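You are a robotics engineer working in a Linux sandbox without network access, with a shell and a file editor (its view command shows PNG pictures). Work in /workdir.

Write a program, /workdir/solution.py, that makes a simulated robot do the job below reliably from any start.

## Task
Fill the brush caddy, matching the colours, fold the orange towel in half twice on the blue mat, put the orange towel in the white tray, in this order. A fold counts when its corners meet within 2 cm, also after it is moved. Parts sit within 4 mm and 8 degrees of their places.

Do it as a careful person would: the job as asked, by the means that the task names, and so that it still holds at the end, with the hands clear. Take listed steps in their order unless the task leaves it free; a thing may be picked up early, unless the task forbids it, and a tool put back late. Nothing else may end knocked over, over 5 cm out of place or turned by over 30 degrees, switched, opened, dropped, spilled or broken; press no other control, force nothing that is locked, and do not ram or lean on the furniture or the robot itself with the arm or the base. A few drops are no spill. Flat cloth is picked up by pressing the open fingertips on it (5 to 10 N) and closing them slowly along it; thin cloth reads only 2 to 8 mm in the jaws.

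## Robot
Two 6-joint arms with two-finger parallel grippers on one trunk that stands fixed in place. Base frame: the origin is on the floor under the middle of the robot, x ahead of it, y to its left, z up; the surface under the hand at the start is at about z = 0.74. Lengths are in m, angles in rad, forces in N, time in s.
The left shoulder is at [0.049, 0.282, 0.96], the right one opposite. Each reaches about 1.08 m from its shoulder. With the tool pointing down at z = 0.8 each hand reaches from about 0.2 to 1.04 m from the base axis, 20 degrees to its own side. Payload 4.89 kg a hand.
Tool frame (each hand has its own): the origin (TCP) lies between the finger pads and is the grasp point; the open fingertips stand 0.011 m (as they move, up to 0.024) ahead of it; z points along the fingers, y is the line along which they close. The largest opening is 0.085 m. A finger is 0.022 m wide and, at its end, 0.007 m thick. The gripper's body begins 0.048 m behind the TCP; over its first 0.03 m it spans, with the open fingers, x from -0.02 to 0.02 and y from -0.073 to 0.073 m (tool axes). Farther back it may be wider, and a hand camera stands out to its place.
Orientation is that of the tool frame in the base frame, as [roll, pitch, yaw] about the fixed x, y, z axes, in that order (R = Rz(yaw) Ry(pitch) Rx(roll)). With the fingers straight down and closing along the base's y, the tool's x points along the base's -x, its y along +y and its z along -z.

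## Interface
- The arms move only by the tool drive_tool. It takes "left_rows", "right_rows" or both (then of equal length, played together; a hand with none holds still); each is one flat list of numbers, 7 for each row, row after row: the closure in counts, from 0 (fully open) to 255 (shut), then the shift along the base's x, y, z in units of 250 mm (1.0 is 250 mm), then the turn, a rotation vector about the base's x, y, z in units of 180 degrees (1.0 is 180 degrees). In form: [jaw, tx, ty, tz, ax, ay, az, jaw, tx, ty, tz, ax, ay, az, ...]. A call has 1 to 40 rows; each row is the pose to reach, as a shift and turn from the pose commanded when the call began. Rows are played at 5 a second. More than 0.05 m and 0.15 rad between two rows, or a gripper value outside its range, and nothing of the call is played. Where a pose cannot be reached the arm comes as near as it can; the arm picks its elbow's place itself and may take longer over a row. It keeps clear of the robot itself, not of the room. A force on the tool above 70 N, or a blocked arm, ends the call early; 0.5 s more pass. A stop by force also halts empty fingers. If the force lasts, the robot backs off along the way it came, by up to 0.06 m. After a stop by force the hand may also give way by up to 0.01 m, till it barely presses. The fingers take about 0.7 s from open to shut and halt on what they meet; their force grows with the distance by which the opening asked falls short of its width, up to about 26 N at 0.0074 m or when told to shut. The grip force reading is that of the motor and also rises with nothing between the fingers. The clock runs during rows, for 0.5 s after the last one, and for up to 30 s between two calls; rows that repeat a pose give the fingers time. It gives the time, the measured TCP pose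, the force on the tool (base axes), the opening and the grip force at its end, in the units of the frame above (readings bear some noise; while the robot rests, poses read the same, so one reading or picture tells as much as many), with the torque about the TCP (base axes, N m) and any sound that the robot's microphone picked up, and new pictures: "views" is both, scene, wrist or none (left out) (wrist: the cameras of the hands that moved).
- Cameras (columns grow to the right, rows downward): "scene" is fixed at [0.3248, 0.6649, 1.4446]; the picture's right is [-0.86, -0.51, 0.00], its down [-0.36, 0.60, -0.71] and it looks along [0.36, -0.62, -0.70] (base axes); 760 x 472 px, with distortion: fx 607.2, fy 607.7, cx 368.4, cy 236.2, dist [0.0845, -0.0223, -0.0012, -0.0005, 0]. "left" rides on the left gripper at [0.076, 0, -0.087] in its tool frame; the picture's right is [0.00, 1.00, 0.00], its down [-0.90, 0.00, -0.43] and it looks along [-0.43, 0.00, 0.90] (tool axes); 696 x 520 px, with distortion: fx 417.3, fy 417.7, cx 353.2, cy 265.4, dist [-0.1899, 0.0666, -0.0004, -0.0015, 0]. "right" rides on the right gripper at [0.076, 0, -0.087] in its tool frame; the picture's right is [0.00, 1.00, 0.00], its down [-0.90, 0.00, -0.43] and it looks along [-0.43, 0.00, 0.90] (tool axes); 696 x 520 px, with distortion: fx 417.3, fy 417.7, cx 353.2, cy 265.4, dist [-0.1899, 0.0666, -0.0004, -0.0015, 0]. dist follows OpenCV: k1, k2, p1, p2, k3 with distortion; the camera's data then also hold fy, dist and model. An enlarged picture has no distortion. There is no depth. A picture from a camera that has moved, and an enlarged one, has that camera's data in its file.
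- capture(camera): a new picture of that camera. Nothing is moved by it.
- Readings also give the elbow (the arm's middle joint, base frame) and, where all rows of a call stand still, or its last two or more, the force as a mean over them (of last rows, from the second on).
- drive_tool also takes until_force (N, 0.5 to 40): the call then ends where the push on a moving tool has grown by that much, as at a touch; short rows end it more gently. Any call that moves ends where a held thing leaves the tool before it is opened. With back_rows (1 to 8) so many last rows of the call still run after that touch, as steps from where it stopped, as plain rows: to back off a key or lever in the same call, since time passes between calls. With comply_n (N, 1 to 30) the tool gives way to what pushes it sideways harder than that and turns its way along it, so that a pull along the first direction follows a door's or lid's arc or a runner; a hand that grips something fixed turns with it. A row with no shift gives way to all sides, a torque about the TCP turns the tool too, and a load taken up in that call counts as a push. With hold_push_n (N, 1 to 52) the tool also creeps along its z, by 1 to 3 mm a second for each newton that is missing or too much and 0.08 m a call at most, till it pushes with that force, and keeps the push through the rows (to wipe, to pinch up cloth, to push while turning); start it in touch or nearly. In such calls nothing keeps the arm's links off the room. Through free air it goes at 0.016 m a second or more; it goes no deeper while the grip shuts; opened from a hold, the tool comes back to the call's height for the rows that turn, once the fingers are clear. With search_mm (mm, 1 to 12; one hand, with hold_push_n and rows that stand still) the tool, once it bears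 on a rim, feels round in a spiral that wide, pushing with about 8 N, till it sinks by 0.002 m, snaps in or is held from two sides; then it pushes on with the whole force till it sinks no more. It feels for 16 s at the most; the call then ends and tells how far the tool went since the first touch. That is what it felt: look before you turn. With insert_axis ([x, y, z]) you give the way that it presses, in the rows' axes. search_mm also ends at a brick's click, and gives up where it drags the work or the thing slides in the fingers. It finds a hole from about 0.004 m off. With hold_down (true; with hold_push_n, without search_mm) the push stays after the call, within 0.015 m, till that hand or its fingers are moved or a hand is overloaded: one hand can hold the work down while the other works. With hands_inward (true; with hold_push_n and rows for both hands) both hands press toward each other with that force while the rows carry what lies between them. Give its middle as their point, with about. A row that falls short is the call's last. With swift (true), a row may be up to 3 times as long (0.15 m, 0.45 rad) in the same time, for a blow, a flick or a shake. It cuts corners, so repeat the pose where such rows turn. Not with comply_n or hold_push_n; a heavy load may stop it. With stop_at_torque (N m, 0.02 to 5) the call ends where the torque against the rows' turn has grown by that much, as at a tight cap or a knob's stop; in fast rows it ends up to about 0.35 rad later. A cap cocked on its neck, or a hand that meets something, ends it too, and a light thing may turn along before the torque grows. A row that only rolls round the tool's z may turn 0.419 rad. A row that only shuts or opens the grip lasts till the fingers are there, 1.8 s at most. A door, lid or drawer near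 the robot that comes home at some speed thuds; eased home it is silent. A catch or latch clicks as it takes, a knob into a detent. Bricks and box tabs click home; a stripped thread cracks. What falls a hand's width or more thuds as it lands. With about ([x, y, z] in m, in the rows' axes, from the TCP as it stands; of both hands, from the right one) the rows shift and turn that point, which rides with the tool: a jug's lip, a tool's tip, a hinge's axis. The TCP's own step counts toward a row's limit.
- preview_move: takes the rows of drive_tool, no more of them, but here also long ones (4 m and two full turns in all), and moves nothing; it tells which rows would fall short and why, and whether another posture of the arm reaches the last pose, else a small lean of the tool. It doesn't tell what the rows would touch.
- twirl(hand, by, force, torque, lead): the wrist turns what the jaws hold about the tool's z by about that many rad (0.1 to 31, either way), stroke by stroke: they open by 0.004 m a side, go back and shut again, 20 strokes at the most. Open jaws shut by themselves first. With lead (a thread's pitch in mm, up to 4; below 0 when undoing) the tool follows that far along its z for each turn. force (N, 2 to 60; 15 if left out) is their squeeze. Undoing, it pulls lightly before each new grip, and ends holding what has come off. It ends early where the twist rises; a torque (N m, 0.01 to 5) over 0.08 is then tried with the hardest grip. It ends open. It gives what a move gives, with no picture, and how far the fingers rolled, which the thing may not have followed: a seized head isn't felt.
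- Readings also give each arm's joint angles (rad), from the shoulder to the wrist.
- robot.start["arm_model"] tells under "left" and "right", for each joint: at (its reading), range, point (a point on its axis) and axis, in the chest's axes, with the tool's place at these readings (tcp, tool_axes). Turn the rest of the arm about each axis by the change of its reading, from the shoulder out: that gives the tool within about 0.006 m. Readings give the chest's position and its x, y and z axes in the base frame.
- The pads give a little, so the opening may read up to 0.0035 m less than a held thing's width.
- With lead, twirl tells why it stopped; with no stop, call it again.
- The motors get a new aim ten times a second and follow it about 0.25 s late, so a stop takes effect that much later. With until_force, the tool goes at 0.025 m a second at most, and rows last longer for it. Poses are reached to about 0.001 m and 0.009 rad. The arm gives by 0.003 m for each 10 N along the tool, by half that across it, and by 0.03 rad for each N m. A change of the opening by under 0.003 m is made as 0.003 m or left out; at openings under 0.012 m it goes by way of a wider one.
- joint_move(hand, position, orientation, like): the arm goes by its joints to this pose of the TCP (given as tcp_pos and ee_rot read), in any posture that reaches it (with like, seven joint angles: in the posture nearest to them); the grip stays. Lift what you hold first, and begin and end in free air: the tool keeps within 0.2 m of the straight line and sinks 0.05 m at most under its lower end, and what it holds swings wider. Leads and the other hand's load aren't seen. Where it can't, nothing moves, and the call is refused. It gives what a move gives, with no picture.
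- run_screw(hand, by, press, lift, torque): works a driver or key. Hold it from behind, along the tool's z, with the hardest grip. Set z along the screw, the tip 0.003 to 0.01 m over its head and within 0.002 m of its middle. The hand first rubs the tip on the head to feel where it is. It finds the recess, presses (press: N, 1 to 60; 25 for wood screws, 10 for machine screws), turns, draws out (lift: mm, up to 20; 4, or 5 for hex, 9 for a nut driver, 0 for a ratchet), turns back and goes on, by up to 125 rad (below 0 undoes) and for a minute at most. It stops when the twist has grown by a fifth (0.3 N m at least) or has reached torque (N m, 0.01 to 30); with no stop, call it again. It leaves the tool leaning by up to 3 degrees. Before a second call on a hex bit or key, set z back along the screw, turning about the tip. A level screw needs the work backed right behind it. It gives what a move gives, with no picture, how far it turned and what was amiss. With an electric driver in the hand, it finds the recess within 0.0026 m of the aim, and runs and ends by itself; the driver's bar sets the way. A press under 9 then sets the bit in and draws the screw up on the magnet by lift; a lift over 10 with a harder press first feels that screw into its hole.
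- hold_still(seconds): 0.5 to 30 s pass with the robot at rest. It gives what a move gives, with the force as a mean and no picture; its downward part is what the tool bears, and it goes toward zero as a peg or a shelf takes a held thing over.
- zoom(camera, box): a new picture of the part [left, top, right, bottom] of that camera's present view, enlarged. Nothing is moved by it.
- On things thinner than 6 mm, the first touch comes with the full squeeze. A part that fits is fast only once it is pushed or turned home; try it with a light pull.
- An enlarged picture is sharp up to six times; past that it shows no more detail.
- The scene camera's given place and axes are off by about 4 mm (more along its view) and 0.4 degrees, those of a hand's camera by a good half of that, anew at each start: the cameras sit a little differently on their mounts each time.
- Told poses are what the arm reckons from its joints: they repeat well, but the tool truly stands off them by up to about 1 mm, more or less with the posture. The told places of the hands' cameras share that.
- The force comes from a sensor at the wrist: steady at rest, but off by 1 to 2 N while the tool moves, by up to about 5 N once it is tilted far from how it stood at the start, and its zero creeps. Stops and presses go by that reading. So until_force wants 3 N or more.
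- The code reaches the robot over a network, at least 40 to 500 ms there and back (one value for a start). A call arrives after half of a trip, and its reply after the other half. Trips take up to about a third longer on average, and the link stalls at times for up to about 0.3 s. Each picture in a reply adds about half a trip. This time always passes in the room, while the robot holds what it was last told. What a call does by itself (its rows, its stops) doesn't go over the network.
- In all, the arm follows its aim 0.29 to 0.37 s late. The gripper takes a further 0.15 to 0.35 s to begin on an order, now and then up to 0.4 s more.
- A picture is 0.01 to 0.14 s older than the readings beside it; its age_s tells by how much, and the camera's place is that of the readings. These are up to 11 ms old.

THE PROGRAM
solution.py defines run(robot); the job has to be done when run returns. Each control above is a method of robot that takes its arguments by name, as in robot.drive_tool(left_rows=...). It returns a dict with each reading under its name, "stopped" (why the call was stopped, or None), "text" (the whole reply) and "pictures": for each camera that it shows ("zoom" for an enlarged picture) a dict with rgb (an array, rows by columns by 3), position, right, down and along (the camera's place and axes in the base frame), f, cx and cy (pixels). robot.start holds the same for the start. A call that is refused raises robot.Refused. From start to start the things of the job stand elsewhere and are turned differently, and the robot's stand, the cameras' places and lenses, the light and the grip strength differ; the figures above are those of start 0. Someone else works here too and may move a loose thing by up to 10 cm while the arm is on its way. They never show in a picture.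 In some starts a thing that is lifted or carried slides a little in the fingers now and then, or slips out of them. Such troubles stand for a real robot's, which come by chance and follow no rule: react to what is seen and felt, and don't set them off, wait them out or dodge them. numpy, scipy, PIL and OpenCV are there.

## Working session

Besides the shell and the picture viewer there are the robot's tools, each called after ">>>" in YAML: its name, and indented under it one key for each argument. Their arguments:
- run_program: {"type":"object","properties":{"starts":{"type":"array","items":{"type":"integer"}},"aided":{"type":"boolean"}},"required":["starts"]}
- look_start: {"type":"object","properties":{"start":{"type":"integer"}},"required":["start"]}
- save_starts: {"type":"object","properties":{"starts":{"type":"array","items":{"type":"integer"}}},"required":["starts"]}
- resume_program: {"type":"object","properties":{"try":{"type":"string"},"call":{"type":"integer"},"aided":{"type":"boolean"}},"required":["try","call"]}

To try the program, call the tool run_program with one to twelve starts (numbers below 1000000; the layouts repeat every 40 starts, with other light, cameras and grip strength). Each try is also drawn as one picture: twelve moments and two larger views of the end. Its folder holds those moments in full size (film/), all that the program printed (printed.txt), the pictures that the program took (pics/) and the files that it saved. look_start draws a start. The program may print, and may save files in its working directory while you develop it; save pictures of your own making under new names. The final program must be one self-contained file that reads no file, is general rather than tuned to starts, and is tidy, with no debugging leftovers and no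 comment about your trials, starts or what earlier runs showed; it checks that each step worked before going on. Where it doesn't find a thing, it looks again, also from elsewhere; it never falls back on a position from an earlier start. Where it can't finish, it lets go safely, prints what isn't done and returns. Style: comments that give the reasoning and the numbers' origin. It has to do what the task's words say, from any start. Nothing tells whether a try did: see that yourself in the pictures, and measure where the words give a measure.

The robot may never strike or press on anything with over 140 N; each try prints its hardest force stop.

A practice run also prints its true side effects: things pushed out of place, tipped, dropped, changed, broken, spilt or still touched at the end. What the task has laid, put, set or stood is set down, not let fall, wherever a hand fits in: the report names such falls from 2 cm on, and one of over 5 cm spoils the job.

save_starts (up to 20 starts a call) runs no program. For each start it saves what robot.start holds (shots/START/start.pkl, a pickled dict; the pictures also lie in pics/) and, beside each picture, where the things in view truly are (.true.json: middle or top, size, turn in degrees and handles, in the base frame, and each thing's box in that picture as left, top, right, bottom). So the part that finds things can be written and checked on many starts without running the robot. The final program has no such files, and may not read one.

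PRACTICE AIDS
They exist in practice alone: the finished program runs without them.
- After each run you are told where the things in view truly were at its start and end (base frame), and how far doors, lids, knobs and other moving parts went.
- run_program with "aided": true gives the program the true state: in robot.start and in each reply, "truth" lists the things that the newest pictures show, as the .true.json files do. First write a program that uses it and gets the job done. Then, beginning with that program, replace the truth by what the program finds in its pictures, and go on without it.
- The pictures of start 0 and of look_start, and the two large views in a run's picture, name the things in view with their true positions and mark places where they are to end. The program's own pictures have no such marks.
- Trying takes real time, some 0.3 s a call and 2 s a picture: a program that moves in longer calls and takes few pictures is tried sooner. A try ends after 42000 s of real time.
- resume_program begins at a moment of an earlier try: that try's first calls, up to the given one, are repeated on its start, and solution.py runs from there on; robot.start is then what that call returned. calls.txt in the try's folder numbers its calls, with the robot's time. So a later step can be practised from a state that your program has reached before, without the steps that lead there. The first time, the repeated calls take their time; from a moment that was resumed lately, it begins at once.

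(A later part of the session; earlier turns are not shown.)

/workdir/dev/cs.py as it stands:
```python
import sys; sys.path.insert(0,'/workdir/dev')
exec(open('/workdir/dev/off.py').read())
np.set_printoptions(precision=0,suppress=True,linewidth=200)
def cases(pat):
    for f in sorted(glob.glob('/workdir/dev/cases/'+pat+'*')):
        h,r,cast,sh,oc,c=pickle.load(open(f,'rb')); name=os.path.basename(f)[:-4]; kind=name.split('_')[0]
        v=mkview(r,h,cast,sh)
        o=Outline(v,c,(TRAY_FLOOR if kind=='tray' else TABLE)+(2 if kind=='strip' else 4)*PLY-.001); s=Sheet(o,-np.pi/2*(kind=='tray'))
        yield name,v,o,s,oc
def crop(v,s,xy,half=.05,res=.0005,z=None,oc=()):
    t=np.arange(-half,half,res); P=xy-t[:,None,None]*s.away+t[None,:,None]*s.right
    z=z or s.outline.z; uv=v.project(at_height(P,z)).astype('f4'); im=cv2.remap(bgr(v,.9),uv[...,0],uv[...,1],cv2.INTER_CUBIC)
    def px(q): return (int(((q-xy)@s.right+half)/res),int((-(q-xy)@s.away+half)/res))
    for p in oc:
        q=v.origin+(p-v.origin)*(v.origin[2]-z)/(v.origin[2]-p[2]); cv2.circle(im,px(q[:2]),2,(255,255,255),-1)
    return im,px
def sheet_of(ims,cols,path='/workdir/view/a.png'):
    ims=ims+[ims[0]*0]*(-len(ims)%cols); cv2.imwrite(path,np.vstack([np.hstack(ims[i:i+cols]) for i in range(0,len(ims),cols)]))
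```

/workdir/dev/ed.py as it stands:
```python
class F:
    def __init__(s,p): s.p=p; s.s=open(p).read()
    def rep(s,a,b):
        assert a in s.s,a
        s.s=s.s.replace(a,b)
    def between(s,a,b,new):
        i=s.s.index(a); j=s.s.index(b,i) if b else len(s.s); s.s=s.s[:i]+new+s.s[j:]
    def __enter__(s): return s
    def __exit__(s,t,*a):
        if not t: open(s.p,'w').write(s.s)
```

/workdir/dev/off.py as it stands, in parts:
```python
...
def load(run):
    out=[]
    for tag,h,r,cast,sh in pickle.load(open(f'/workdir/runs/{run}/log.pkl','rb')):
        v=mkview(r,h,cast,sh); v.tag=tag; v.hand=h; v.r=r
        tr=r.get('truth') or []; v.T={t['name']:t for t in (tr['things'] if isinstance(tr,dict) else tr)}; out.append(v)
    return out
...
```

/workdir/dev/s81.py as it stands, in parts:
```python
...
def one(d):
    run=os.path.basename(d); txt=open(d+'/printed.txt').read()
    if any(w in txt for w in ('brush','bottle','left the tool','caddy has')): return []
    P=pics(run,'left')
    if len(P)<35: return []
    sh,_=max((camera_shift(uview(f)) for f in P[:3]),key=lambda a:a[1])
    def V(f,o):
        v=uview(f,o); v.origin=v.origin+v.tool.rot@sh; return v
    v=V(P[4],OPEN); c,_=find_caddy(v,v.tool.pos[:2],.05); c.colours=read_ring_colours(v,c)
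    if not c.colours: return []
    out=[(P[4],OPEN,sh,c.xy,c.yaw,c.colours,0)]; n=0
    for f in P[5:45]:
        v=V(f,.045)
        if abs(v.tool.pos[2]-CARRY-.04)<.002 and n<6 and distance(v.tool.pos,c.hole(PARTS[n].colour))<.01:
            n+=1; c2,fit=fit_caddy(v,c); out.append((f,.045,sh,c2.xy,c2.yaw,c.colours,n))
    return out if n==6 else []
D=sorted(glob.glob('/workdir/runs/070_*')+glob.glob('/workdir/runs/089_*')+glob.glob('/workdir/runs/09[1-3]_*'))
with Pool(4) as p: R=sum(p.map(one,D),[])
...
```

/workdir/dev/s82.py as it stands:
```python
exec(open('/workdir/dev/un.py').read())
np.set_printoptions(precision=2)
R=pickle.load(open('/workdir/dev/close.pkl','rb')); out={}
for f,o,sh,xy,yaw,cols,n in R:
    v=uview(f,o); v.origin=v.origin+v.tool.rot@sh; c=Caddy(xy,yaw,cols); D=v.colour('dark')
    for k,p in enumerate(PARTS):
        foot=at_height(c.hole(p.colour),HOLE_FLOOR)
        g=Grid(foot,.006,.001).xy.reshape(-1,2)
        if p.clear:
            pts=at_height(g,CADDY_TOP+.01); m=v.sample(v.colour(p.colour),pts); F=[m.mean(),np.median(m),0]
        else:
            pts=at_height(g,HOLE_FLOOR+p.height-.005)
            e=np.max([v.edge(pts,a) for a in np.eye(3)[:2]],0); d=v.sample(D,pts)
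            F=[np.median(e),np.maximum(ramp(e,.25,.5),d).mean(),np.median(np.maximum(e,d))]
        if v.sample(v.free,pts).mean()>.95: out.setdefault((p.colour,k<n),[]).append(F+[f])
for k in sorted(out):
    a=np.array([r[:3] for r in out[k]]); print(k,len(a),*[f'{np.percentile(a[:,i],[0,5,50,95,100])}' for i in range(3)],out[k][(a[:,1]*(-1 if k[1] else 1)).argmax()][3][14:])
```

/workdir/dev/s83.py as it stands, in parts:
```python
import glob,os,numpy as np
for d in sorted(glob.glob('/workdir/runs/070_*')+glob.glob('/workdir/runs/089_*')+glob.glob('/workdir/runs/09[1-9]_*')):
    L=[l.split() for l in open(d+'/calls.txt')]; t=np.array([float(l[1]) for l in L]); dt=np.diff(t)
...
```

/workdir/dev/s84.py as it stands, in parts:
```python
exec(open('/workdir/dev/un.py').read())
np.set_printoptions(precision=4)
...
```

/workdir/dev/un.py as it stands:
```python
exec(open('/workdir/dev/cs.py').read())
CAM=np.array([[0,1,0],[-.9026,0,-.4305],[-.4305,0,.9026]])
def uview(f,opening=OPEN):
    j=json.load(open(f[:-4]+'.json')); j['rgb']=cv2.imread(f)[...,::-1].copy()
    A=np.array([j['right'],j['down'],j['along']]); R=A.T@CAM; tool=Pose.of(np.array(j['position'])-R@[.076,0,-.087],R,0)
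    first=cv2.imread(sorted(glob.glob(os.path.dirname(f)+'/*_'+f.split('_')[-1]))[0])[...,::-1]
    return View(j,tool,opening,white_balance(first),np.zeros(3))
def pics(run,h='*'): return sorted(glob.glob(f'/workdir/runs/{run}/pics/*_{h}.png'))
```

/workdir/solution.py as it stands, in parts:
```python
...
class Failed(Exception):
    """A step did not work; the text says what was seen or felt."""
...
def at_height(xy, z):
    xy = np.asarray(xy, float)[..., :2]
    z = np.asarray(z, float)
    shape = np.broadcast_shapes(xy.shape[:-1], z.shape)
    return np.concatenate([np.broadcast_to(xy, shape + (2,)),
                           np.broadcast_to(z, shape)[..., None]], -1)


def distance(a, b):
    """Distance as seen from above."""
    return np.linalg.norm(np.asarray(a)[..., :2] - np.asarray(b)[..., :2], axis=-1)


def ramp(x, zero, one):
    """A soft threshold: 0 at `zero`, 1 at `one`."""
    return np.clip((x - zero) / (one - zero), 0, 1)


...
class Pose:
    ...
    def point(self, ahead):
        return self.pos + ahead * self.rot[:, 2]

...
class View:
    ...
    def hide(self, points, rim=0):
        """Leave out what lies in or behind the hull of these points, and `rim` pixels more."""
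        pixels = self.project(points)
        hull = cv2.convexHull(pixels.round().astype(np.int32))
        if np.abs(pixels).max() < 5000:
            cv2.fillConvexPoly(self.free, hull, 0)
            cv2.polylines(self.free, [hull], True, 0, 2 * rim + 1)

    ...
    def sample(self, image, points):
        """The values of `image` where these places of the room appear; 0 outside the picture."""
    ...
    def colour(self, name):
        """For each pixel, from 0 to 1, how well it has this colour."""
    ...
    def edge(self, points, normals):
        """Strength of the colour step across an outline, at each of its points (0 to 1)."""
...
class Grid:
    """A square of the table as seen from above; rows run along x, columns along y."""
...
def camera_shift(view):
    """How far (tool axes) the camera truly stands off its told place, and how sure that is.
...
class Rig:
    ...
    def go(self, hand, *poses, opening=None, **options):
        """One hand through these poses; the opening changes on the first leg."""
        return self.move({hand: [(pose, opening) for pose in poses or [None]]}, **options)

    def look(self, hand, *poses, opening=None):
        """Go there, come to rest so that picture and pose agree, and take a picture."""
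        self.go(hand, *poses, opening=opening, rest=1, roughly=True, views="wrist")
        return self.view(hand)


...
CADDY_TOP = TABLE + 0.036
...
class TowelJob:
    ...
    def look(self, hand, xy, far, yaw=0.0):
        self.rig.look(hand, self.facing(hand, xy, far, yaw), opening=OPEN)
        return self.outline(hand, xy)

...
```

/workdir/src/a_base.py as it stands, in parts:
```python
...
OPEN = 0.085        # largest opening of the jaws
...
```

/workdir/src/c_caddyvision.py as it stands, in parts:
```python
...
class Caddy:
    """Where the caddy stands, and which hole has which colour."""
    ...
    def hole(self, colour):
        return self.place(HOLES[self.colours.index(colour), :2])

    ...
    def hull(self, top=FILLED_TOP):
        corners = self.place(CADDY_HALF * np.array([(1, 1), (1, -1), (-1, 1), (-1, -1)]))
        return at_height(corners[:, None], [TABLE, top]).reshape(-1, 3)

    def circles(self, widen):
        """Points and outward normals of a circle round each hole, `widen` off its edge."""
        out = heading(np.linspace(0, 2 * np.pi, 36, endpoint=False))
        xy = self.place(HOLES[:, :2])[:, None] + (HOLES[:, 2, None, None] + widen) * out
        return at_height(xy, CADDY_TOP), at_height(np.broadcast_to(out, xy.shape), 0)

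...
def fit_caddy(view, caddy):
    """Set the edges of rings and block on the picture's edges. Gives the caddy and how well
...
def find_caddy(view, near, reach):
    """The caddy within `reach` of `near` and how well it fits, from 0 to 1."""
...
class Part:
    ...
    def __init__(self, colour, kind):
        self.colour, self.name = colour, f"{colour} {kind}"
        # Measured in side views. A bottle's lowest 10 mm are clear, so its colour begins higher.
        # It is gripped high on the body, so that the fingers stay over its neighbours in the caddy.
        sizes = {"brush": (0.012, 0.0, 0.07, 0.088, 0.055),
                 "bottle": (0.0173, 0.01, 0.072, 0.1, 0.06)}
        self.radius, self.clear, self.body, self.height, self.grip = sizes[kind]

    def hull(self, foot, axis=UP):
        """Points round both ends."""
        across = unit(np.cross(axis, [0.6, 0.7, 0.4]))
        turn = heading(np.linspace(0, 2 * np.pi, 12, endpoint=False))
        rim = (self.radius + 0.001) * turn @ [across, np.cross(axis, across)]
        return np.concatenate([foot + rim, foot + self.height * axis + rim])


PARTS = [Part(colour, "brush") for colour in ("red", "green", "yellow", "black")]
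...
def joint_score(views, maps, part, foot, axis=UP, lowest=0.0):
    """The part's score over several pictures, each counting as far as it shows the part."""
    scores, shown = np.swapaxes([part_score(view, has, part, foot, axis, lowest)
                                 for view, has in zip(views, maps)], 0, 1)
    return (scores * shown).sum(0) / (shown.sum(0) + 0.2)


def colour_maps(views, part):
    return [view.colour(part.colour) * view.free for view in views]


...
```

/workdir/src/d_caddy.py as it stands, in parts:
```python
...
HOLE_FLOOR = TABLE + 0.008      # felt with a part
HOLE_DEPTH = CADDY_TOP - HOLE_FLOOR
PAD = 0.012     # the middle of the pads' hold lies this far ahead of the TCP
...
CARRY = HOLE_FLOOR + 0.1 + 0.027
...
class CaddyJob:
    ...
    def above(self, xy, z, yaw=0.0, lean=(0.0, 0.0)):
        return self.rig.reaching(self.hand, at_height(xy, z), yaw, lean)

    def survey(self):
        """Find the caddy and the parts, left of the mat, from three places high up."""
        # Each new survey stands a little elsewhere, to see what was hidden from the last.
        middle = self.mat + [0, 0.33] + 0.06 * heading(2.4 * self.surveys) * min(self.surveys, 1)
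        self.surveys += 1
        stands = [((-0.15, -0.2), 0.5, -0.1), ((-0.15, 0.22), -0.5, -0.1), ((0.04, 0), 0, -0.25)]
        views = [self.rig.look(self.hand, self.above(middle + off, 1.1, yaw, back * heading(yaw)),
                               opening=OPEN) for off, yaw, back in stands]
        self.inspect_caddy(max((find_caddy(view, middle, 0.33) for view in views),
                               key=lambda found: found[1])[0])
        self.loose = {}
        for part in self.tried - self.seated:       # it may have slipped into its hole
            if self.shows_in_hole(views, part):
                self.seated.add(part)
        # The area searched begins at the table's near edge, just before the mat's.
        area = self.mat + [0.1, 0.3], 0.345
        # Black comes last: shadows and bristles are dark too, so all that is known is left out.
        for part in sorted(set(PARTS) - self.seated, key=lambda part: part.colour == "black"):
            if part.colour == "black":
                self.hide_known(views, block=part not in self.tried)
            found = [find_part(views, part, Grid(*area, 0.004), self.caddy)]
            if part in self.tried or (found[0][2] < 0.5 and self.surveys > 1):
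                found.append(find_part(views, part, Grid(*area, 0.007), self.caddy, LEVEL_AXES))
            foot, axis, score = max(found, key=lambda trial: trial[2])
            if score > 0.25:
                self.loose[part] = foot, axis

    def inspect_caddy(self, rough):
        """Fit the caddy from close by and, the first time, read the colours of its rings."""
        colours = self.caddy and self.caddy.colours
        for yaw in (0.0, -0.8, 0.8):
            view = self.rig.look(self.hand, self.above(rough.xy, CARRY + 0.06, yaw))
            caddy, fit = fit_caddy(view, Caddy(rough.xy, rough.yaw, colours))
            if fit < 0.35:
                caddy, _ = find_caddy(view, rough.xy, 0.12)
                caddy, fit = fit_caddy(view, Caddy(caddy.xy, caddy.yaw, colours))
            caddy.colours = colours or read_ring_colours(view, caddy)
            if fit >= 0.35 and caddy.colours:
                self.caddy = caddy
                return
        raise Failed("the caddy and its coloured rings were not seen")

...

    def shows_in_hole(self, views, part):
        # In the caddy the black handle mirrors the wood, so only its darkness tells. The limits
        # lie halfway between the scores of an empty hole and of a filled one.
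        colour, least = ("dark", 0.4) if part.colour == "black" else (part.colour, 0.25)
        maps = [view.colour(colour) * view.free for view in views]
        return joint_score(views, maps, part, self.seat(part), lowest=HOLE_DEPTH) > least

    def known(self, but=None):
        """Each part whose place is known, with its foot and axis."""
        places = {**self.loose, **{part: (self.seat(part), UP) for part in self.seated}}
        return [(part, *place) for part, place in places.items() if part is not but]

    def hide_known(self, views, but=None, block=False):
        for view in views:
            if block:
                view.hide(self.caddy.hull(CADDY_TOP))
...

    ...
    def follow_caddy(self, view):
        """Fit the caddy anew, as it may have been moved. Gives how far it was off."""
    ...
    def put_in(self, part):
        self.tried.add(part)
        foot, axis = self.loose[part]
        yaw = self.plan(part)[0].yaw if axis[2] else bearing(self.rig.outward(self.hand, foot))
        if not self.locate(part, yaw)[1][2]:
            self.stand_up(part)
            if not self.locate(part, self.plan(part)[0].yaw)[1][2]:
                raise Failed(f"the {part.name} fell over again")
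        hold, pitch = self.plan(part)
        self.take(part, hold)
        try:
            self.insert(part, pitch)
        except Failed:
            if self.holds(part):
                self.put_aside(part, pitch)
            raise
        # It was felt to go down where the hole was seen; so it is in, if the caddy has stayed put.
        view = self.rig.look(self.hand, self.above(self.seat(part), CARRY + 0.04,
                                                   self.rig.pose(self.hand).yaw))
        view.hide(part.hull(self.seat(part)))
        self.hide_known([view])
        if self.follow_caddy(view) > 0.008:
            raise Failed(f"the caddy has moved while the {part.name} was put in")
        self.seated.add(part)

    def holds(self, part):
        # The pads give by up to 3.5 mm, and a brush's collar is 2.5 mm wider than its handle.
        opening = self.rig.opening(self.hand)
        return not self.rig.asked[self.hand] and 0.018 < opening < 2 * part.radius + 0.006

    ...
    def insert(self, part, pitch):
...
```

View /workdir/view/a.png

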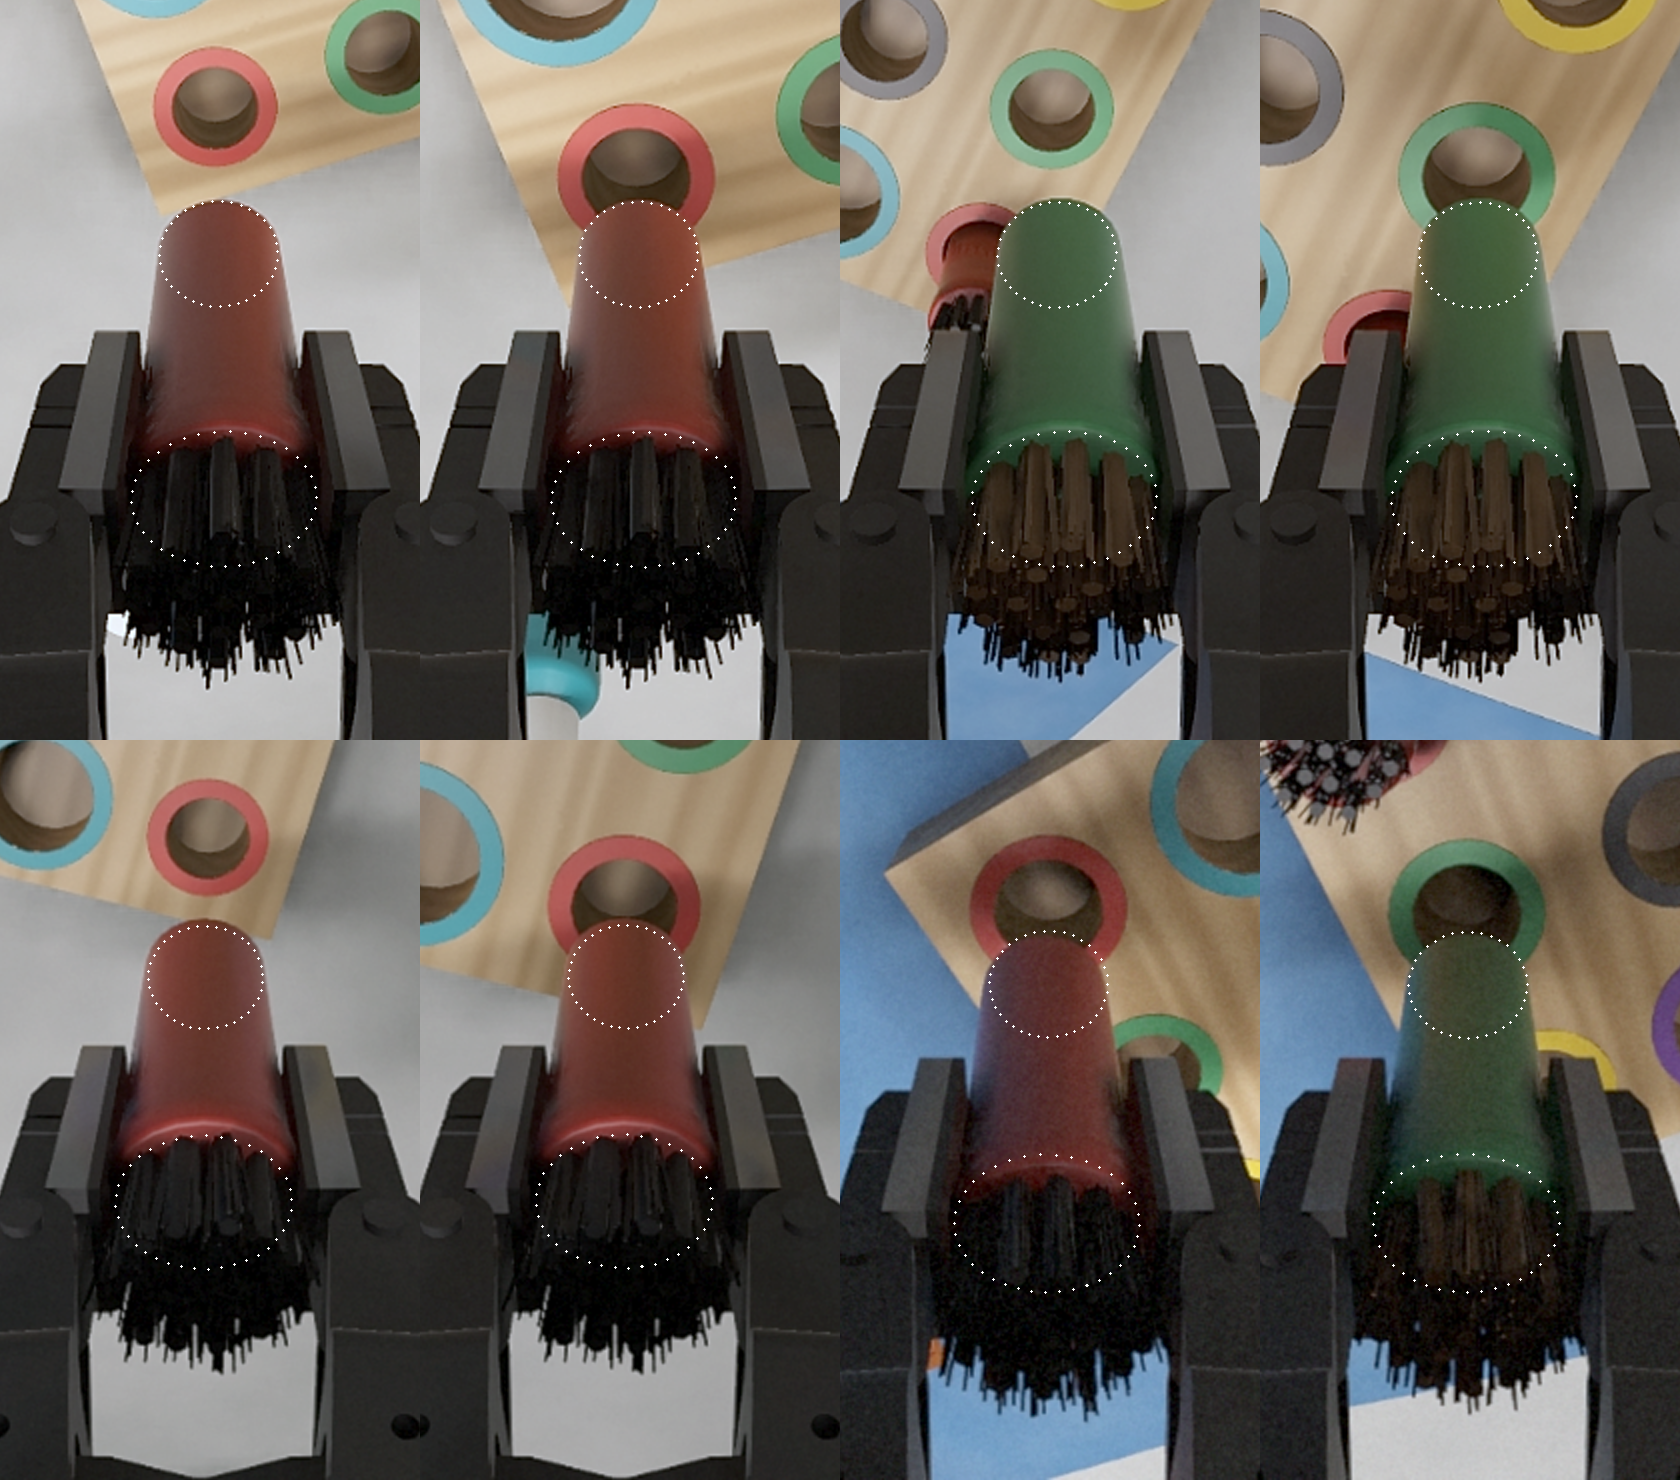

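```bash
cd /workdir && cp solution.py final_093.py && cp -r src src_bak9 && cat > dev/e9.py <<'E'
import sys; sys.path.insert(0,'/workdir/dev')
from ed import F
with F('/workdir/src/d_caddy.py') as f:
    f.rep('''        self.inspect_caddy(max((find_caddy(view, middle, 0.33) for view in views),
                               key=lambda found: found[1])[0])
''','''        close = self.inspect_caddy(max((find_caddy(view, middle, 0.33) for view in views),
                                       key=lambda found: found[1])[0])
''')
    f.rep("if self.shows_in_hole(views, part):","if self.shows_in_hole(part, close, views):")
    f.rep('''        """Fit the caddy from close by and, the first time, read the colours of its rings."""
''','''        """Fit the caddy from close by and, the first time, read the colours of its rings.
        Gives the picture."""
''')
    f.rep('''                self.caddy = caddy
                return
''','''                self.caddy = caddy
                return view
''')
    f.between("    def shows_in_hole(","    def known(",'''    def shows_in_hole(self, part, close, views):
        # The limits lie halfway between the scores of an empty hole and of a filled one.
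        seat = self.seat(part)
        if part.kind == "brush":    # its glossy handle takes on the wood's colour there
            return bristle_score(close, part, seat) > 0.7
        return joint_score(views, colour_maps(views, part), part, seat, lowest=HOLE_DEPTH) > 0.25

''')
    f.between("        # It was felt to go down where the hole was seen;","    def holds(",'''        # It was felt to go down, so it is in if its hole shows where the hand has let go.
        pose = self.rig.pose(self.hand)
        view = self.rig.look(self.hand, self.above(self.seat(part), CARRY + 0.04, pose.yaw))
        view.hide(part.hull(self.seat(part)))
        self.hide_known([view])
        self.follow_caddy(view)
        if distance(self.seat(part), pose.point(PAD)) > part.radius:
            raise Failed(f"the caddy has moved while the {part.name} was put in")
        self.seated.add(part)

''')
with F('/workdir/src/c_caddyvision.py') as f:
    f.rep('self.colour, self.name = colour, f"{colour} {kind}"','self.colour, self.kind, self.name = colour, kind, f"{colour} {kind}"')
    f.rep('''def colour_maps(views, part):''','''def bristle_score(view, part, foot):
    """How much of this brush's top is dark or full of edges, as bristles are (0 to 1)."""
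    points = at_height(Grid(foot, 0.006, 0.001).xy, foot[2] + part.height - 0.005)
    edges = np.max([view.edge(points, across) for across in np.eye(3)[:2]], 0)
    return np.maximum(ramp(edges, 0.25, 0.5), view.sample(view.colour("dark"), points)).mean()


def colour_maps(views, part):''')
E
python3 dev/e9.py && cat > dev/s85.py <<'E'
# replay the in-hole test on every repeated survey of the saved runs
exec(open('/workdir/dev/un.py').read())
np.set_printoptions(precision=2)
COL=['red','green','yellow','teal','black','purple']
D=sorted(glob.glob('/workdir/runs/070_*')+glob.glob('/workdir/runs/089_*')+glob.glob('/workdir/runs/09[1-3]_*')); ims=[]
for d in D:
    run=os.path.basename(d); txt=open(d+'/printed.txt').read()
    if not any(w in txt for w in ('brush','bottle','left the tool','caddy has')): continue
    P=pics(run,'left'); sh,_=max((camera_shift(uview(f)) for f in P[:3]),key=lambda a:a[1])
    def V(f):
        v=uview(f); v.origin=v.origin+v.tool.rot@sh; return v
    Z=[]
    for f in P:
        j=json.load(open(f[:-4]+'.json')); R=np.array([j['right'],j['down'],j['along']]).T@CAM; Z.append((np.array(j['position'])-R@[.076,0,-.087])[2])
    for i in range(6,len(P)):
        if abs(Z[i]-CARRY-.06)<.003 and all(abs(z-1.1)<.01 for z in Z[i-3:i]):
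            close=V(P[i]); views=[V(f) for f in P[i-3:i]]
            c,_=find_caddy(close,close.tool.pos[:2],.05); c.colours=COL; c,fit=fit_caddy(close,c)
            S=[]
            for p in PARTS:
                seat=at_height(c.hole(p.colour),HOLE_FLOOR)
                S.append(bristle_score(close,p,seat) if p.kind=='brush' else joint_score(views,colour_maps(views,p),p,seat,lowest=HOLE_DEPTH))
            lab=''.join(p.colour[0] for p,s in zip(PARTS,S) if s>(.7 if p.kind=='brush' else .25))
            print(run,P[i][-12:-9],'%.2f'%fit,np.array(S),lab)
            im=cv2.resize(bgr(close)[30:350,190:510],(200,200),interpolation=cv2.INTER_AREA); cv2.putText(im,run[-3:]+' '+lab,(2,14),0,.55,(0,0,255),2); ims.append(im)
sheet_of(ims,8)
E
python3 dev/s85.py
```

```text
070_start203 022 0.56 [ 0.02  0.08  0.03  0.28  0.22 -0.07] 
070_start211 085 0.51 [ 0.99  0.96  0.92  0.   -0.03  0.07] rgy
070_start216 105 0.47 [1.   0.97 0.89 0.99 0.61 0.17] rgybt
089_start295 094 0.51 [ 1.    1.    0.97  0.97  0.02 -0.09] rgyb
089_start295 137 0.48 [ 1.    1.    0.98  0.97 -0.1   0.46] rgybp
091_start321 090 0.54 [ 1.    1.    0.96  0.96  0.02 -0.04] rgyb
091_start327 039 0.51 [ 1.    0.    0.01  0.42 -0.02 -0.3 ] r
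091_start343 060 0.51 [ 1.    0.99  0.28  0.09 -0.01  0.16] rg
092_start368 104 0.45 [0.98 0.98 0.86 0.98 0.8  0.11] rgybt
093_start401 023 0.56 [0.01 0.15 0.06 0.32 0.07 0.02] 
093_start404 059 0.54 [0.9  0.98 0.   0.13 0.02 0.05] rg
093_start407 048 0.53 [ 0.99  0.99  0.02  0.33  0.01 -0.23] rg
093_start407 118 0.46 [0.99 0.99 0.99 0.97 0.5  0.45] rgybtp
093_start407 123 0.46 [0.99 0.99 0.98 0.96 0.54 0.38] rgybtp
093_start407 128 0.46 [1.   1.   0.99 0.98 0.52 0.45] rgybtp
093_start407 133 0.46 [1.   0.99 0.97 0.97 0.47 0.45] rgybtp
093_start407 138 0.46 [1.   1.   0.98 0.97 0.54 0.54] rgybtp
093_start407 143 0.46 [1.   0.99 0.98 0.98 0.48 0.39] rgybtp
093_start407 148 0.46 [0.99 0.99 0.98 0.98 0.45 0.38] rgybtp
093_start407 153 0.46 [0.99 0.99 0.99 0.97 0.6  0.45] rgybtp
093_start407 157 0.46 [0.99 0.99 0.99 0.98 0.39 0.49] rgybtp
093_start407 162 0.46 [1.   1.   0.99 0.97 0.57 0.35] rgybtp
093_start409 022 0.52 [0.3  0.17 0.   0.11 0.03 0.03] 
093_start410 056 0.56 [1.   0.97 0.09 0.06 0.03 0.15] rg
093_start412 032 0.54 [1.   0.08 0.19 0.25 0.02 0.  ] r
```

View /workdir/view/a.png

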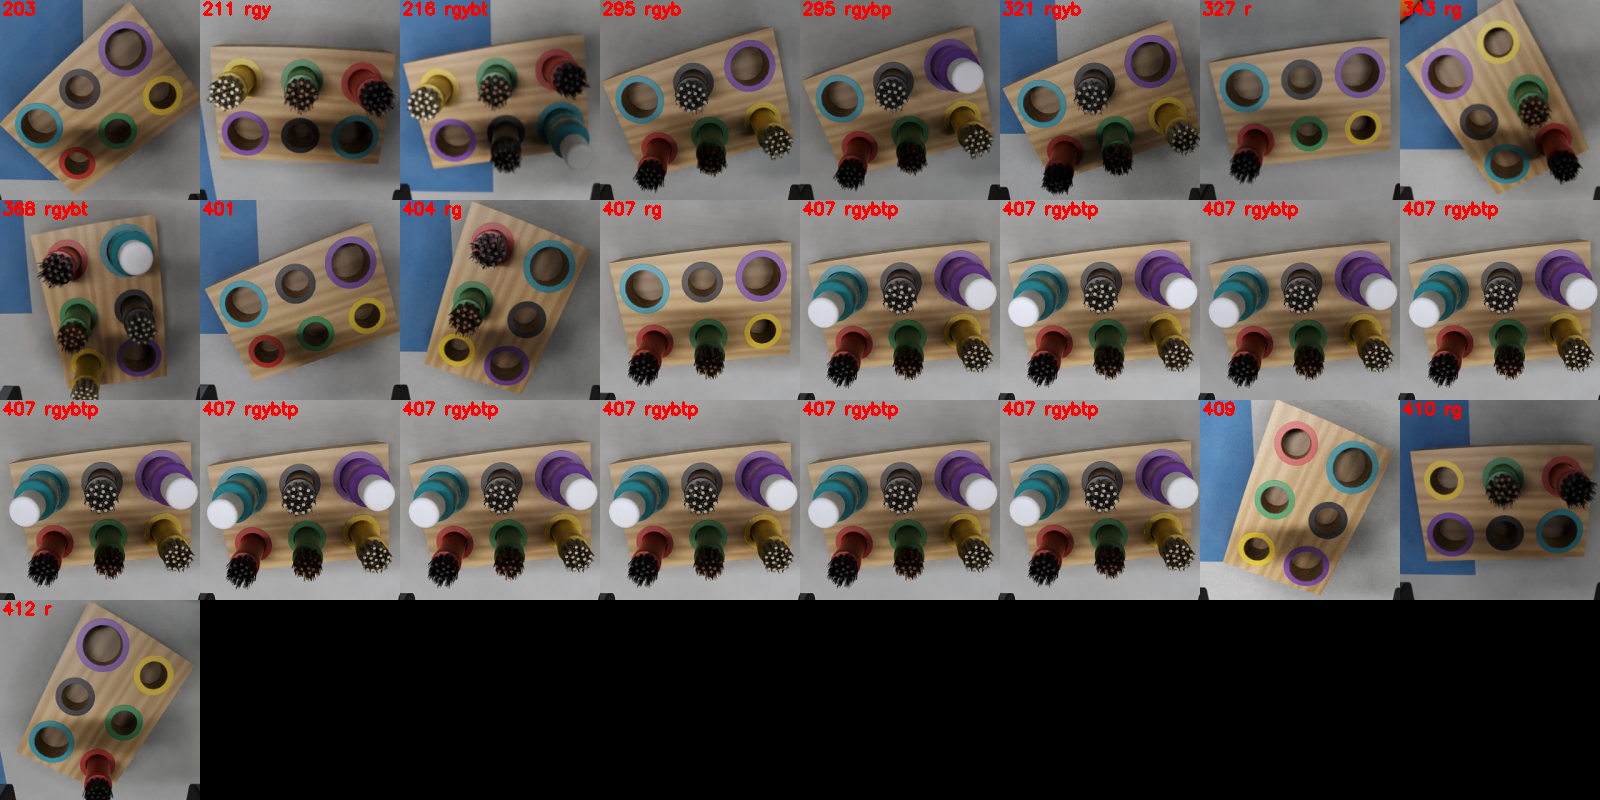

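```bash
cd /workdir && sed -i 's/F=\[np.median(e),np.maximum(ramp(e,.25,.5),d).mean(),np.median(np.maximum(e,d))\]/F=[ramp(e,.25,.5).mean(),np.maximum(ramp(e,.25,.5),d).mean(),ramp(e*(1+d),.25,.5).mean()]/' dev/s82.py && python3 dev/s82.py | grep -v -e teal -e purple
```

```text
('black', False) 122 [0.   0.   0.15 0.44 0.51] [0.   0.   0.18 0.49 0.59] [0.   0.   0.16 0.47 0.61] 093_start403/pics/025_left.png
('black', True) 82 [0.69 0.76 0.85 0.93 0.95] [0.89 0.96 0.98 1.   1.  ] [0.89 0.93 0.96 0.98 0.99] 070_start200/pics/109_left.png
('green', False) 69 [0.   0.   0.14 0.38 0.43] [0.   0.   0.14 0.41 0.44] [0.   0.   0.14 0.39 0.46] 089_start289/pics/024_left.png
('green', True) 201 [0.42 0.73 0.87 0.95 0.97] [0.83 0.92 0.98 1.   1.  ] [0.81 0.92 0.97 0.99 1.  ] 092_start353/pics/092_left.png
('red', False) 41 [0.01 0.01 0.13 0.36 0.43] [0.01 0.01 0.14 0.41 0.48] [0.01 0.01 0.14 0.44 0.51] 070_start200/pics/006_left.png
('red', True) 140 [0.32 0.56 0.81 0.93 0.96] [0.94 0.96 1.   1.   1.  ] [0.71 0.88 0.97 0.99 1.  ] 089_start289/pics/041_left.png
('yellow', False) 102 [0.   0.   0.04 0.33 0.46] [0.   0.   0.04 0.38 0.57] [0.   0.   0.04 0.38 0.51] 091_start334/pics/041_left.png
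('yellow', True) 109 [0.67 0.79 0.88 0.94 0.97] [0.82 0.85 0.94 0.98 0.99] [0.83 0.87 0.94 0.98 0.99] 070_start219/pics/075_left.png
```

```bash
cd /workdir && cat > dev/e10.py <<'E'
import sys; sys.path.insert(0,'/workdir/dev')
from ed import F
with F('/workdir/src/d_caddy.py') as f:
    f.between("    def shows_in_hole(","    def known(",'''    def shows_in_hole(self, part, close, views):
        # The limits lie halfway between the scores of an empty hole and of a filled one.
        seat = self.seat(part)
        if part.kind == "brush":    # its glossy handle takes on the wood's colour there
            return bristle_score(close, part, seat) > 0.7
        # From close by a bottle is seen to cover its hole, and from the sides to stand in it.
        mouth = at_height(Grid(seat, 0.006, 0.001).xy, CADDY_TOP + 0.01)
        stands = joint_score(views, colour_maps(views, part), part, seat, lowest=HOLE_DEPTH)
        return min(close.sample(close.colour(part.colour), mouth).mean(), stands) > 0.23

''')
E
python3 dev/e10.py && cat src/*.py > solution.py && python3 -c "
import ast;ast.parse(open('solution.py').read())" && awk 'length>100' solution.py; python3 -m pyflakes solution.py 2>&1 | head; sed -i 's/^            lab=.*/            J=CaddyJob(None,None); J.caddy=c; lab="".join(p.colour[0] for p in PARTS if J.shows_in_hole(p,close,views))/' dev/s85.py && python3 dev/s85.py | awk '{print $1,$2,$NF}' | tr '\n' ';'; grep -n '"dark"' solution.py
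```

```text
python3.13: No module named pyflakes
070_start203 022 -0.07];070_start211 085 rgy;070_start216 105 rgybt;089_start295 094 rgyb;089_start295 137 rgybp;091_start321 090 rgyb;091_start327 039 r;091_start343 060 rg;092_start368 104 rgyb;093_start401 023 0.02];093_start404 059 rg;093_start407 048 rg;093_start407 118 rgybtp;093_start407 123 rgybtp;093_start407 128 rgybtp;093_start407 133 rgybtp;093_start407 138 rgybtp;093_start407 143 rgybtp;093_start407 148 rgybtp;093_start407 153 rgybtp;093_start407 157 rgybtp;093_start407 162 rgybtp;093_start409 022 0.03];093_start410 056 rg;093_start412 032 r;210:        if name in ("black", "dark"):
213:            if name == "dark":
659:    return np.maximum(ramp(edges, 0.25, 0.5), view.sample(view.colour("dark"), points)).mean()
```

>>> run_program:
  starts: [407]

```text
start 407: the program ran to its end; ended at 1119 s after 499 calls; force stops 0; side effects: none; picture: runs/094_start407/film.png
truly, at the start (base frame, m): brush caddy middle [0.658, 0.346, 0.758], turned 98.0 degrees; red dauber brush middle [0.688, 0.148, 0.784], turned -83.0 degrees; green dauber brush middle [0.503, 0.162, 0.784], turned 52.0 degrees; yellow dauber brush middle [0.51, 0.389, 0.784], turned 50.0 degrees; black dauber brush middle [0.595, 0.15, 0.784], turned -165.0 degrees; teal bottle middle [0.843, 0.237, 0.79], turned 169.0 degrees; purple bottle middle [0.496, 0.312, 0.79], turned 159.0 degrees; orange towel middle [0.76, -0.109, 0.759], its own corners [[0.7, -0.013, 0.743], [0.682, -0.13, 0.743], [0.77, -0.257, 0.743], [0.749, -0.024, 0.775]], 30% lying open; blue mat top [0.695, -0.08, 0.74], turned 90.0 degrees; tray top [0.655, -0.43, 0.744], turned -90.0 degrees; white tray middle [0.655, -0.43, 0.755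], turned -90.0 degrees
truly, at the end (base frame, m): brush caddy middle [0.658, 0.347, 0.758], turned 98.0 degrees; red dauber brush middle [0.694, 0.295, 0.792], turned -71.0 degrees; green dauber brush middle [0.686, 0.352, 0.792], turned 24.0 degrees; yellow dauber brush middle [0.678, 0.407, 0.792], turned -33.0 degrees; black dauber brush middle [0.63, 0.344, 0.792], turned -133.0 degrees; teal bottle middle [0.638, 0.289, 0.798], turned 146.0 degrees; purple bottle middle [0.623, 0.4, 0.798], turned 136.0 degrees; orange towel middle [0.649, -0.42, 0.756], its own corners [[0.58, -0.341, 0.747], [0.587, -0.343, 0.766], [0.573, -0.35, 0.762], [0.575, -0.34, 0.752]], 27% lying open; blue mat top [0.695, -0.08, 0.74], turned 90.0 degrees; tray top [0.655, -0.43, 0.744], turned -90.0 degrees; white tray middle [0.655, -0.43, 0.755], turned -90.0 degrees
the corners lie 0.021 m apart; opening the towel again
the corners lie 0.020 m apart; opening the towel again
Done: the caddy is filled and the folded towel lies in the tray.
```

```bash
cd /workdir && cat > dev/s86.py <<'E'
exec(open('/workdir/dev/un.py').read())
np.set_printoptions(precision=2)
R=pickle.load(open('/workdir/dev/close.pkl','rb')); out={}
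COL=['red','green','yellow','teal','black','purple']
f='/workdir/runs/092_start368/pics/104_left.png'; v=uview(f); sh,_=camera_shift(v); v.origin=v.origin+v.tool.rot@sh
c,_=find_caddy(v,v.tool.pos[:2],.05); R.append((f,OPEN,sh,c.xy,c.yaw,COL,5))
for f,o,sh,xy,yaw,cols,n in R:
    v=uview(f,o); v.origin=v.origin+v.tool.rot@sh; c=Caddy(xy,yaw,cols)
    for k,p in enumerate(PARTS):
        if p.kind=='brush': continue
        has=v.colour(p.colour); rings=[c.circles(w)[0][cols.index(p.colour)] for w in (-.002,-.003,-.005)]
        F=[v.sample(has,r).mean() for r in rings]
        if v.sample(v.free,rings[0]).mean()>.95: out.setdefault((p.colour,k<n),[]).append(F)
        if '368/pics/104' in f: print(p.colour,np.array(F))
for k in sorted(out):
    a=np.array(out[k]); print(k,len(a),*[f'{np.percentile(a[:,i],[0,5,50,95,100])}' for i in range(3)])
E
python3 dev/s86.py
```

```text
teal [0.62 0.61 0.56]
purple [0.02 0.   0.  ]
('purple', False) 184 [0.   0.   0.   0.   0.48] [0.   0.   0.   0.   0.44] [0.   0.   0.   0.   0.31]
('purple', True) 41 [0.41 0.54 0.71 0.78 0.81] [0.45 0.55 0.7  0.78 0.79] [0.27 0.29 0.64 0.74 0.84]
('teal', False) 172 [0.   0.   0.   0.03 0.48] [0.   0.   0.   0.   0.42] [0.  0.  0.  0.  0.3]
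('teal', True) 69 [0.56 0.61 0.72 0.78 0.89] [0.59 0.62 0.73 0.78 0.89] [0.42 0.47 0.69 0.8  0.85]
```

```bash
cd /workdir && sed -i "s|^        if '368/pics/104' in f.*|        if k>=n and F[1]>.08:\n            print(f,p.colour,F,fit_caddy(v,c)[1]); im=bgr(v); [cv2.circle(im,tuple(q.round().astype(int)),1,(255,255,255),-1) for q in v.project(c.outline()[0])]; ims.append(im)|; s|^COL=|ims=[]; COL=|" dev/s86.py && echo "sheet_of(ims[:2],2)" >> dev/s86.py && python3 dev/s86.py
```

```text
/workdir/runs/070_start200/pics/077_left.png teal [np.float32(0.46496546), np.float32(0.42090547), np.float32(0.27503493)] 0.19738676
/workdir/runs/070_start200/pics/077_left.png purple [np.float32(0.4620958), np.float32(0.40112513), np.float32(0.2486075)] 0.19738676
/workdir/runs/092_start352/pics/059_left.png teal [np.float32(0.48023298), np.float32(0.42255014), np.float32(0.3031926)] 0.1252423
/workdir/runs/092_start352/pics/059_left.png purple [np.float32(0.48179743), np.float32(0.44051155), np.float32(0.3090889)] 0.1252423
('purple', False) 184 [0.   0.   0.   0.   0.48] [0.   0.   0.   0.   0.44] [0.   0.   0.   0.   0.31]
('purple', True) 41 [0.41 0.54 0.71 0.78 0.81] [0.45 0.55 0.7  0.78 0.79] [0.27 0.29 0.64 0.74 0.84]
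('teal', False) 172 [0.   0.   0.   0.03 0.48] [0.   0.   0.   0.   0.42] [0.  0.  0.  0.  0.3]
('teal', True) 69 [0.56 0.61 0.72 0.78 0.89] [0.59 0.62 0.73 0.78 0.89] [0.42 0.47 0.69 0.8  0.85]
```

View /workdir/view/a.png

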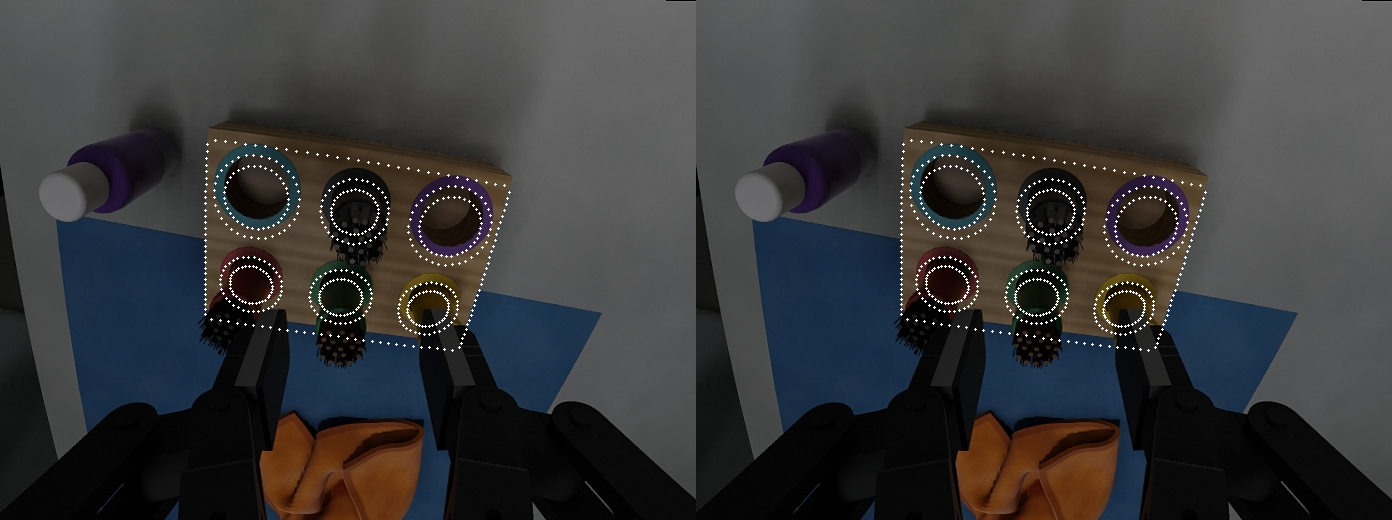

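```bash
cd /workdir && cat > dev/e11.py <<'E'
import sys; sys.path.insert(0,'/workdir/dev')
from ed import F
with F('/workdir/src/d_caddy.py') as f:
    f.rep("mouth = at_height(Grid(seat, 0.006, 0.001).xy, CADDY_TOP + 0.01)","mouth = self.caddy.circles(-0.003)[0][self.caddy.colours.index(part.colour)]")
E
python3 dev/e11.py && cat src/*.py > solution.py && python3 -c "
import ast;ast.parse(open('solution.py').read())" && awk 'length>100' solution.py; python3 dev/s85.py | awk '{print $1,$2,$NF}' | tr '\n' ';'; diff final_093.py solution.py
```

```text
070_start203 022 -0.07];070_start211 085 rgy;070_start216 105 rgybt;089_start295 094 rgyb;089_start295 137 rgybp;091_start321 090 rgyb;091_start327 039 r;091_start343 060 rg;092_start368 104 rgybt;093_start401 023 0.02];093_start404 059 rg;093_start407 048 rg;093_start407 118 rgybtp;093_start407 123 rgybtp;093_start407 128 rgybtp;093_start407 133 rgybtp;093_start407 138 rgybtp;093_start407 143 rgybtp;093_start407 148 rgybtp;093_start407 153 rgybtp;093_start407 157 rgybtp;093_start407 162 rgybtp;093_start409 022 0.03];093_start410 056 rg;093_start412 032 r;597c597
<         self.colour, self.name = colour, f"{colour} {kind}"
---
>         self.colour, self.kind, self.name = colour, kind, f"{colour} {kind}"
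654a655,661
> def bristle_score(view, part, foot):
>     """How much of this brush's top is dark or full of edges, as bristles are (0 to 1)."""
>     points = at_height(Grid(foot, 0.006, 0.001).xy, foot[2] + part.height - 0.005)
>     edges = np.max([view.edge(points, across) for across in np.eye(3)[:2]], 0)
>     return np.maximum(ramp(edges, 0.25, 0.5), view.sample(view.colour("dark"), points)).mean()
> 
> 
794,795c801,802
<         self.inspect_caddy(max((find_caddy(view, middle, 0.33) for view in views),
<                                key=lambda found: found[1])[0])
---
>         close = self.inspect_caddy(max((find_caddy(view, middle, 0.33) for view in views),
>                                        key=lambda found: found[1])[0])
798c805
<             if self.shows_in_hole(views, part):
---
>             if self.shows_in_hole(part, close, views):
814c821,822
<         """Fit the caddy from close by and, the first time, read the colours of its rings."""
---
>         """Fit the caddy from close by and, the first time, read the colours of its rings.
>         Gives the picture."""
825c833
<                 return
---
>                 return view
831,836c839,847
<     def shows_in_hole(self, views, part):
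<         # In the caddy the black handle mirrors the wood, so only its darkness tells. The limits
<         # lie halfway between the scores of an empty hole and of a filled one.
<         colour, least = ("dark", 0.4) if part.colour == "black" else (part.colour, 0.25)
<         maps = [view.colour(colour) * view.free for view in views]
<         return joint_score(views, maps, part, self.seat(part), lowest=HOLE_DEPTH) > least
---
>     def shows_in_hole(self, part, close, views):
>         # The limits lie halfway between the scores of an empty hole and of a filled one.
>         seat = self.seat(part)
>         if part.kind == "brush":    # its glossy handle takes on the wood's colour there
>             return bristle_score(close, part, seat) > 0.7
>         # From close by a bottle is seen to cover its hole, and from the sides to stand in it.
>         mouth = self.caddy.circles(-0.003)[0][self.caddy.colours.index(part.colour)]
>         stands = joint_score(views, colour_maps(views, part), part, seat, lowest=HOLE_DEPTH)
>         return min(close.sample(close.colour(part.colour), mouth).mean(), stands) > 0.23
987,989c998,1000
<         # It was felt to go down where the hole was seen; so it is in, if the caddy has stayed put.
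<         view = self.rig.look(self.hand, self.above(self.seat(part), CARRY + 0.04,
<                                                    self.rig.pose(self.hand).yaw))
---
>         # It was felt to go down, so it is in if its hole shows where the hand has let go.
>         pose = self.rig.pose(self.hand)
>         view = self.rig.look(self.hand, self.above(self.seat(part), CARRY + 0.04, pose.yaw))
992c1003,1004
<         if self.follow_caddy(view) > 0.008:
---
>         self.follow_caddy(view)
>         if distance(self.seat(part), pose.point(PAD)) > part.radius:
```

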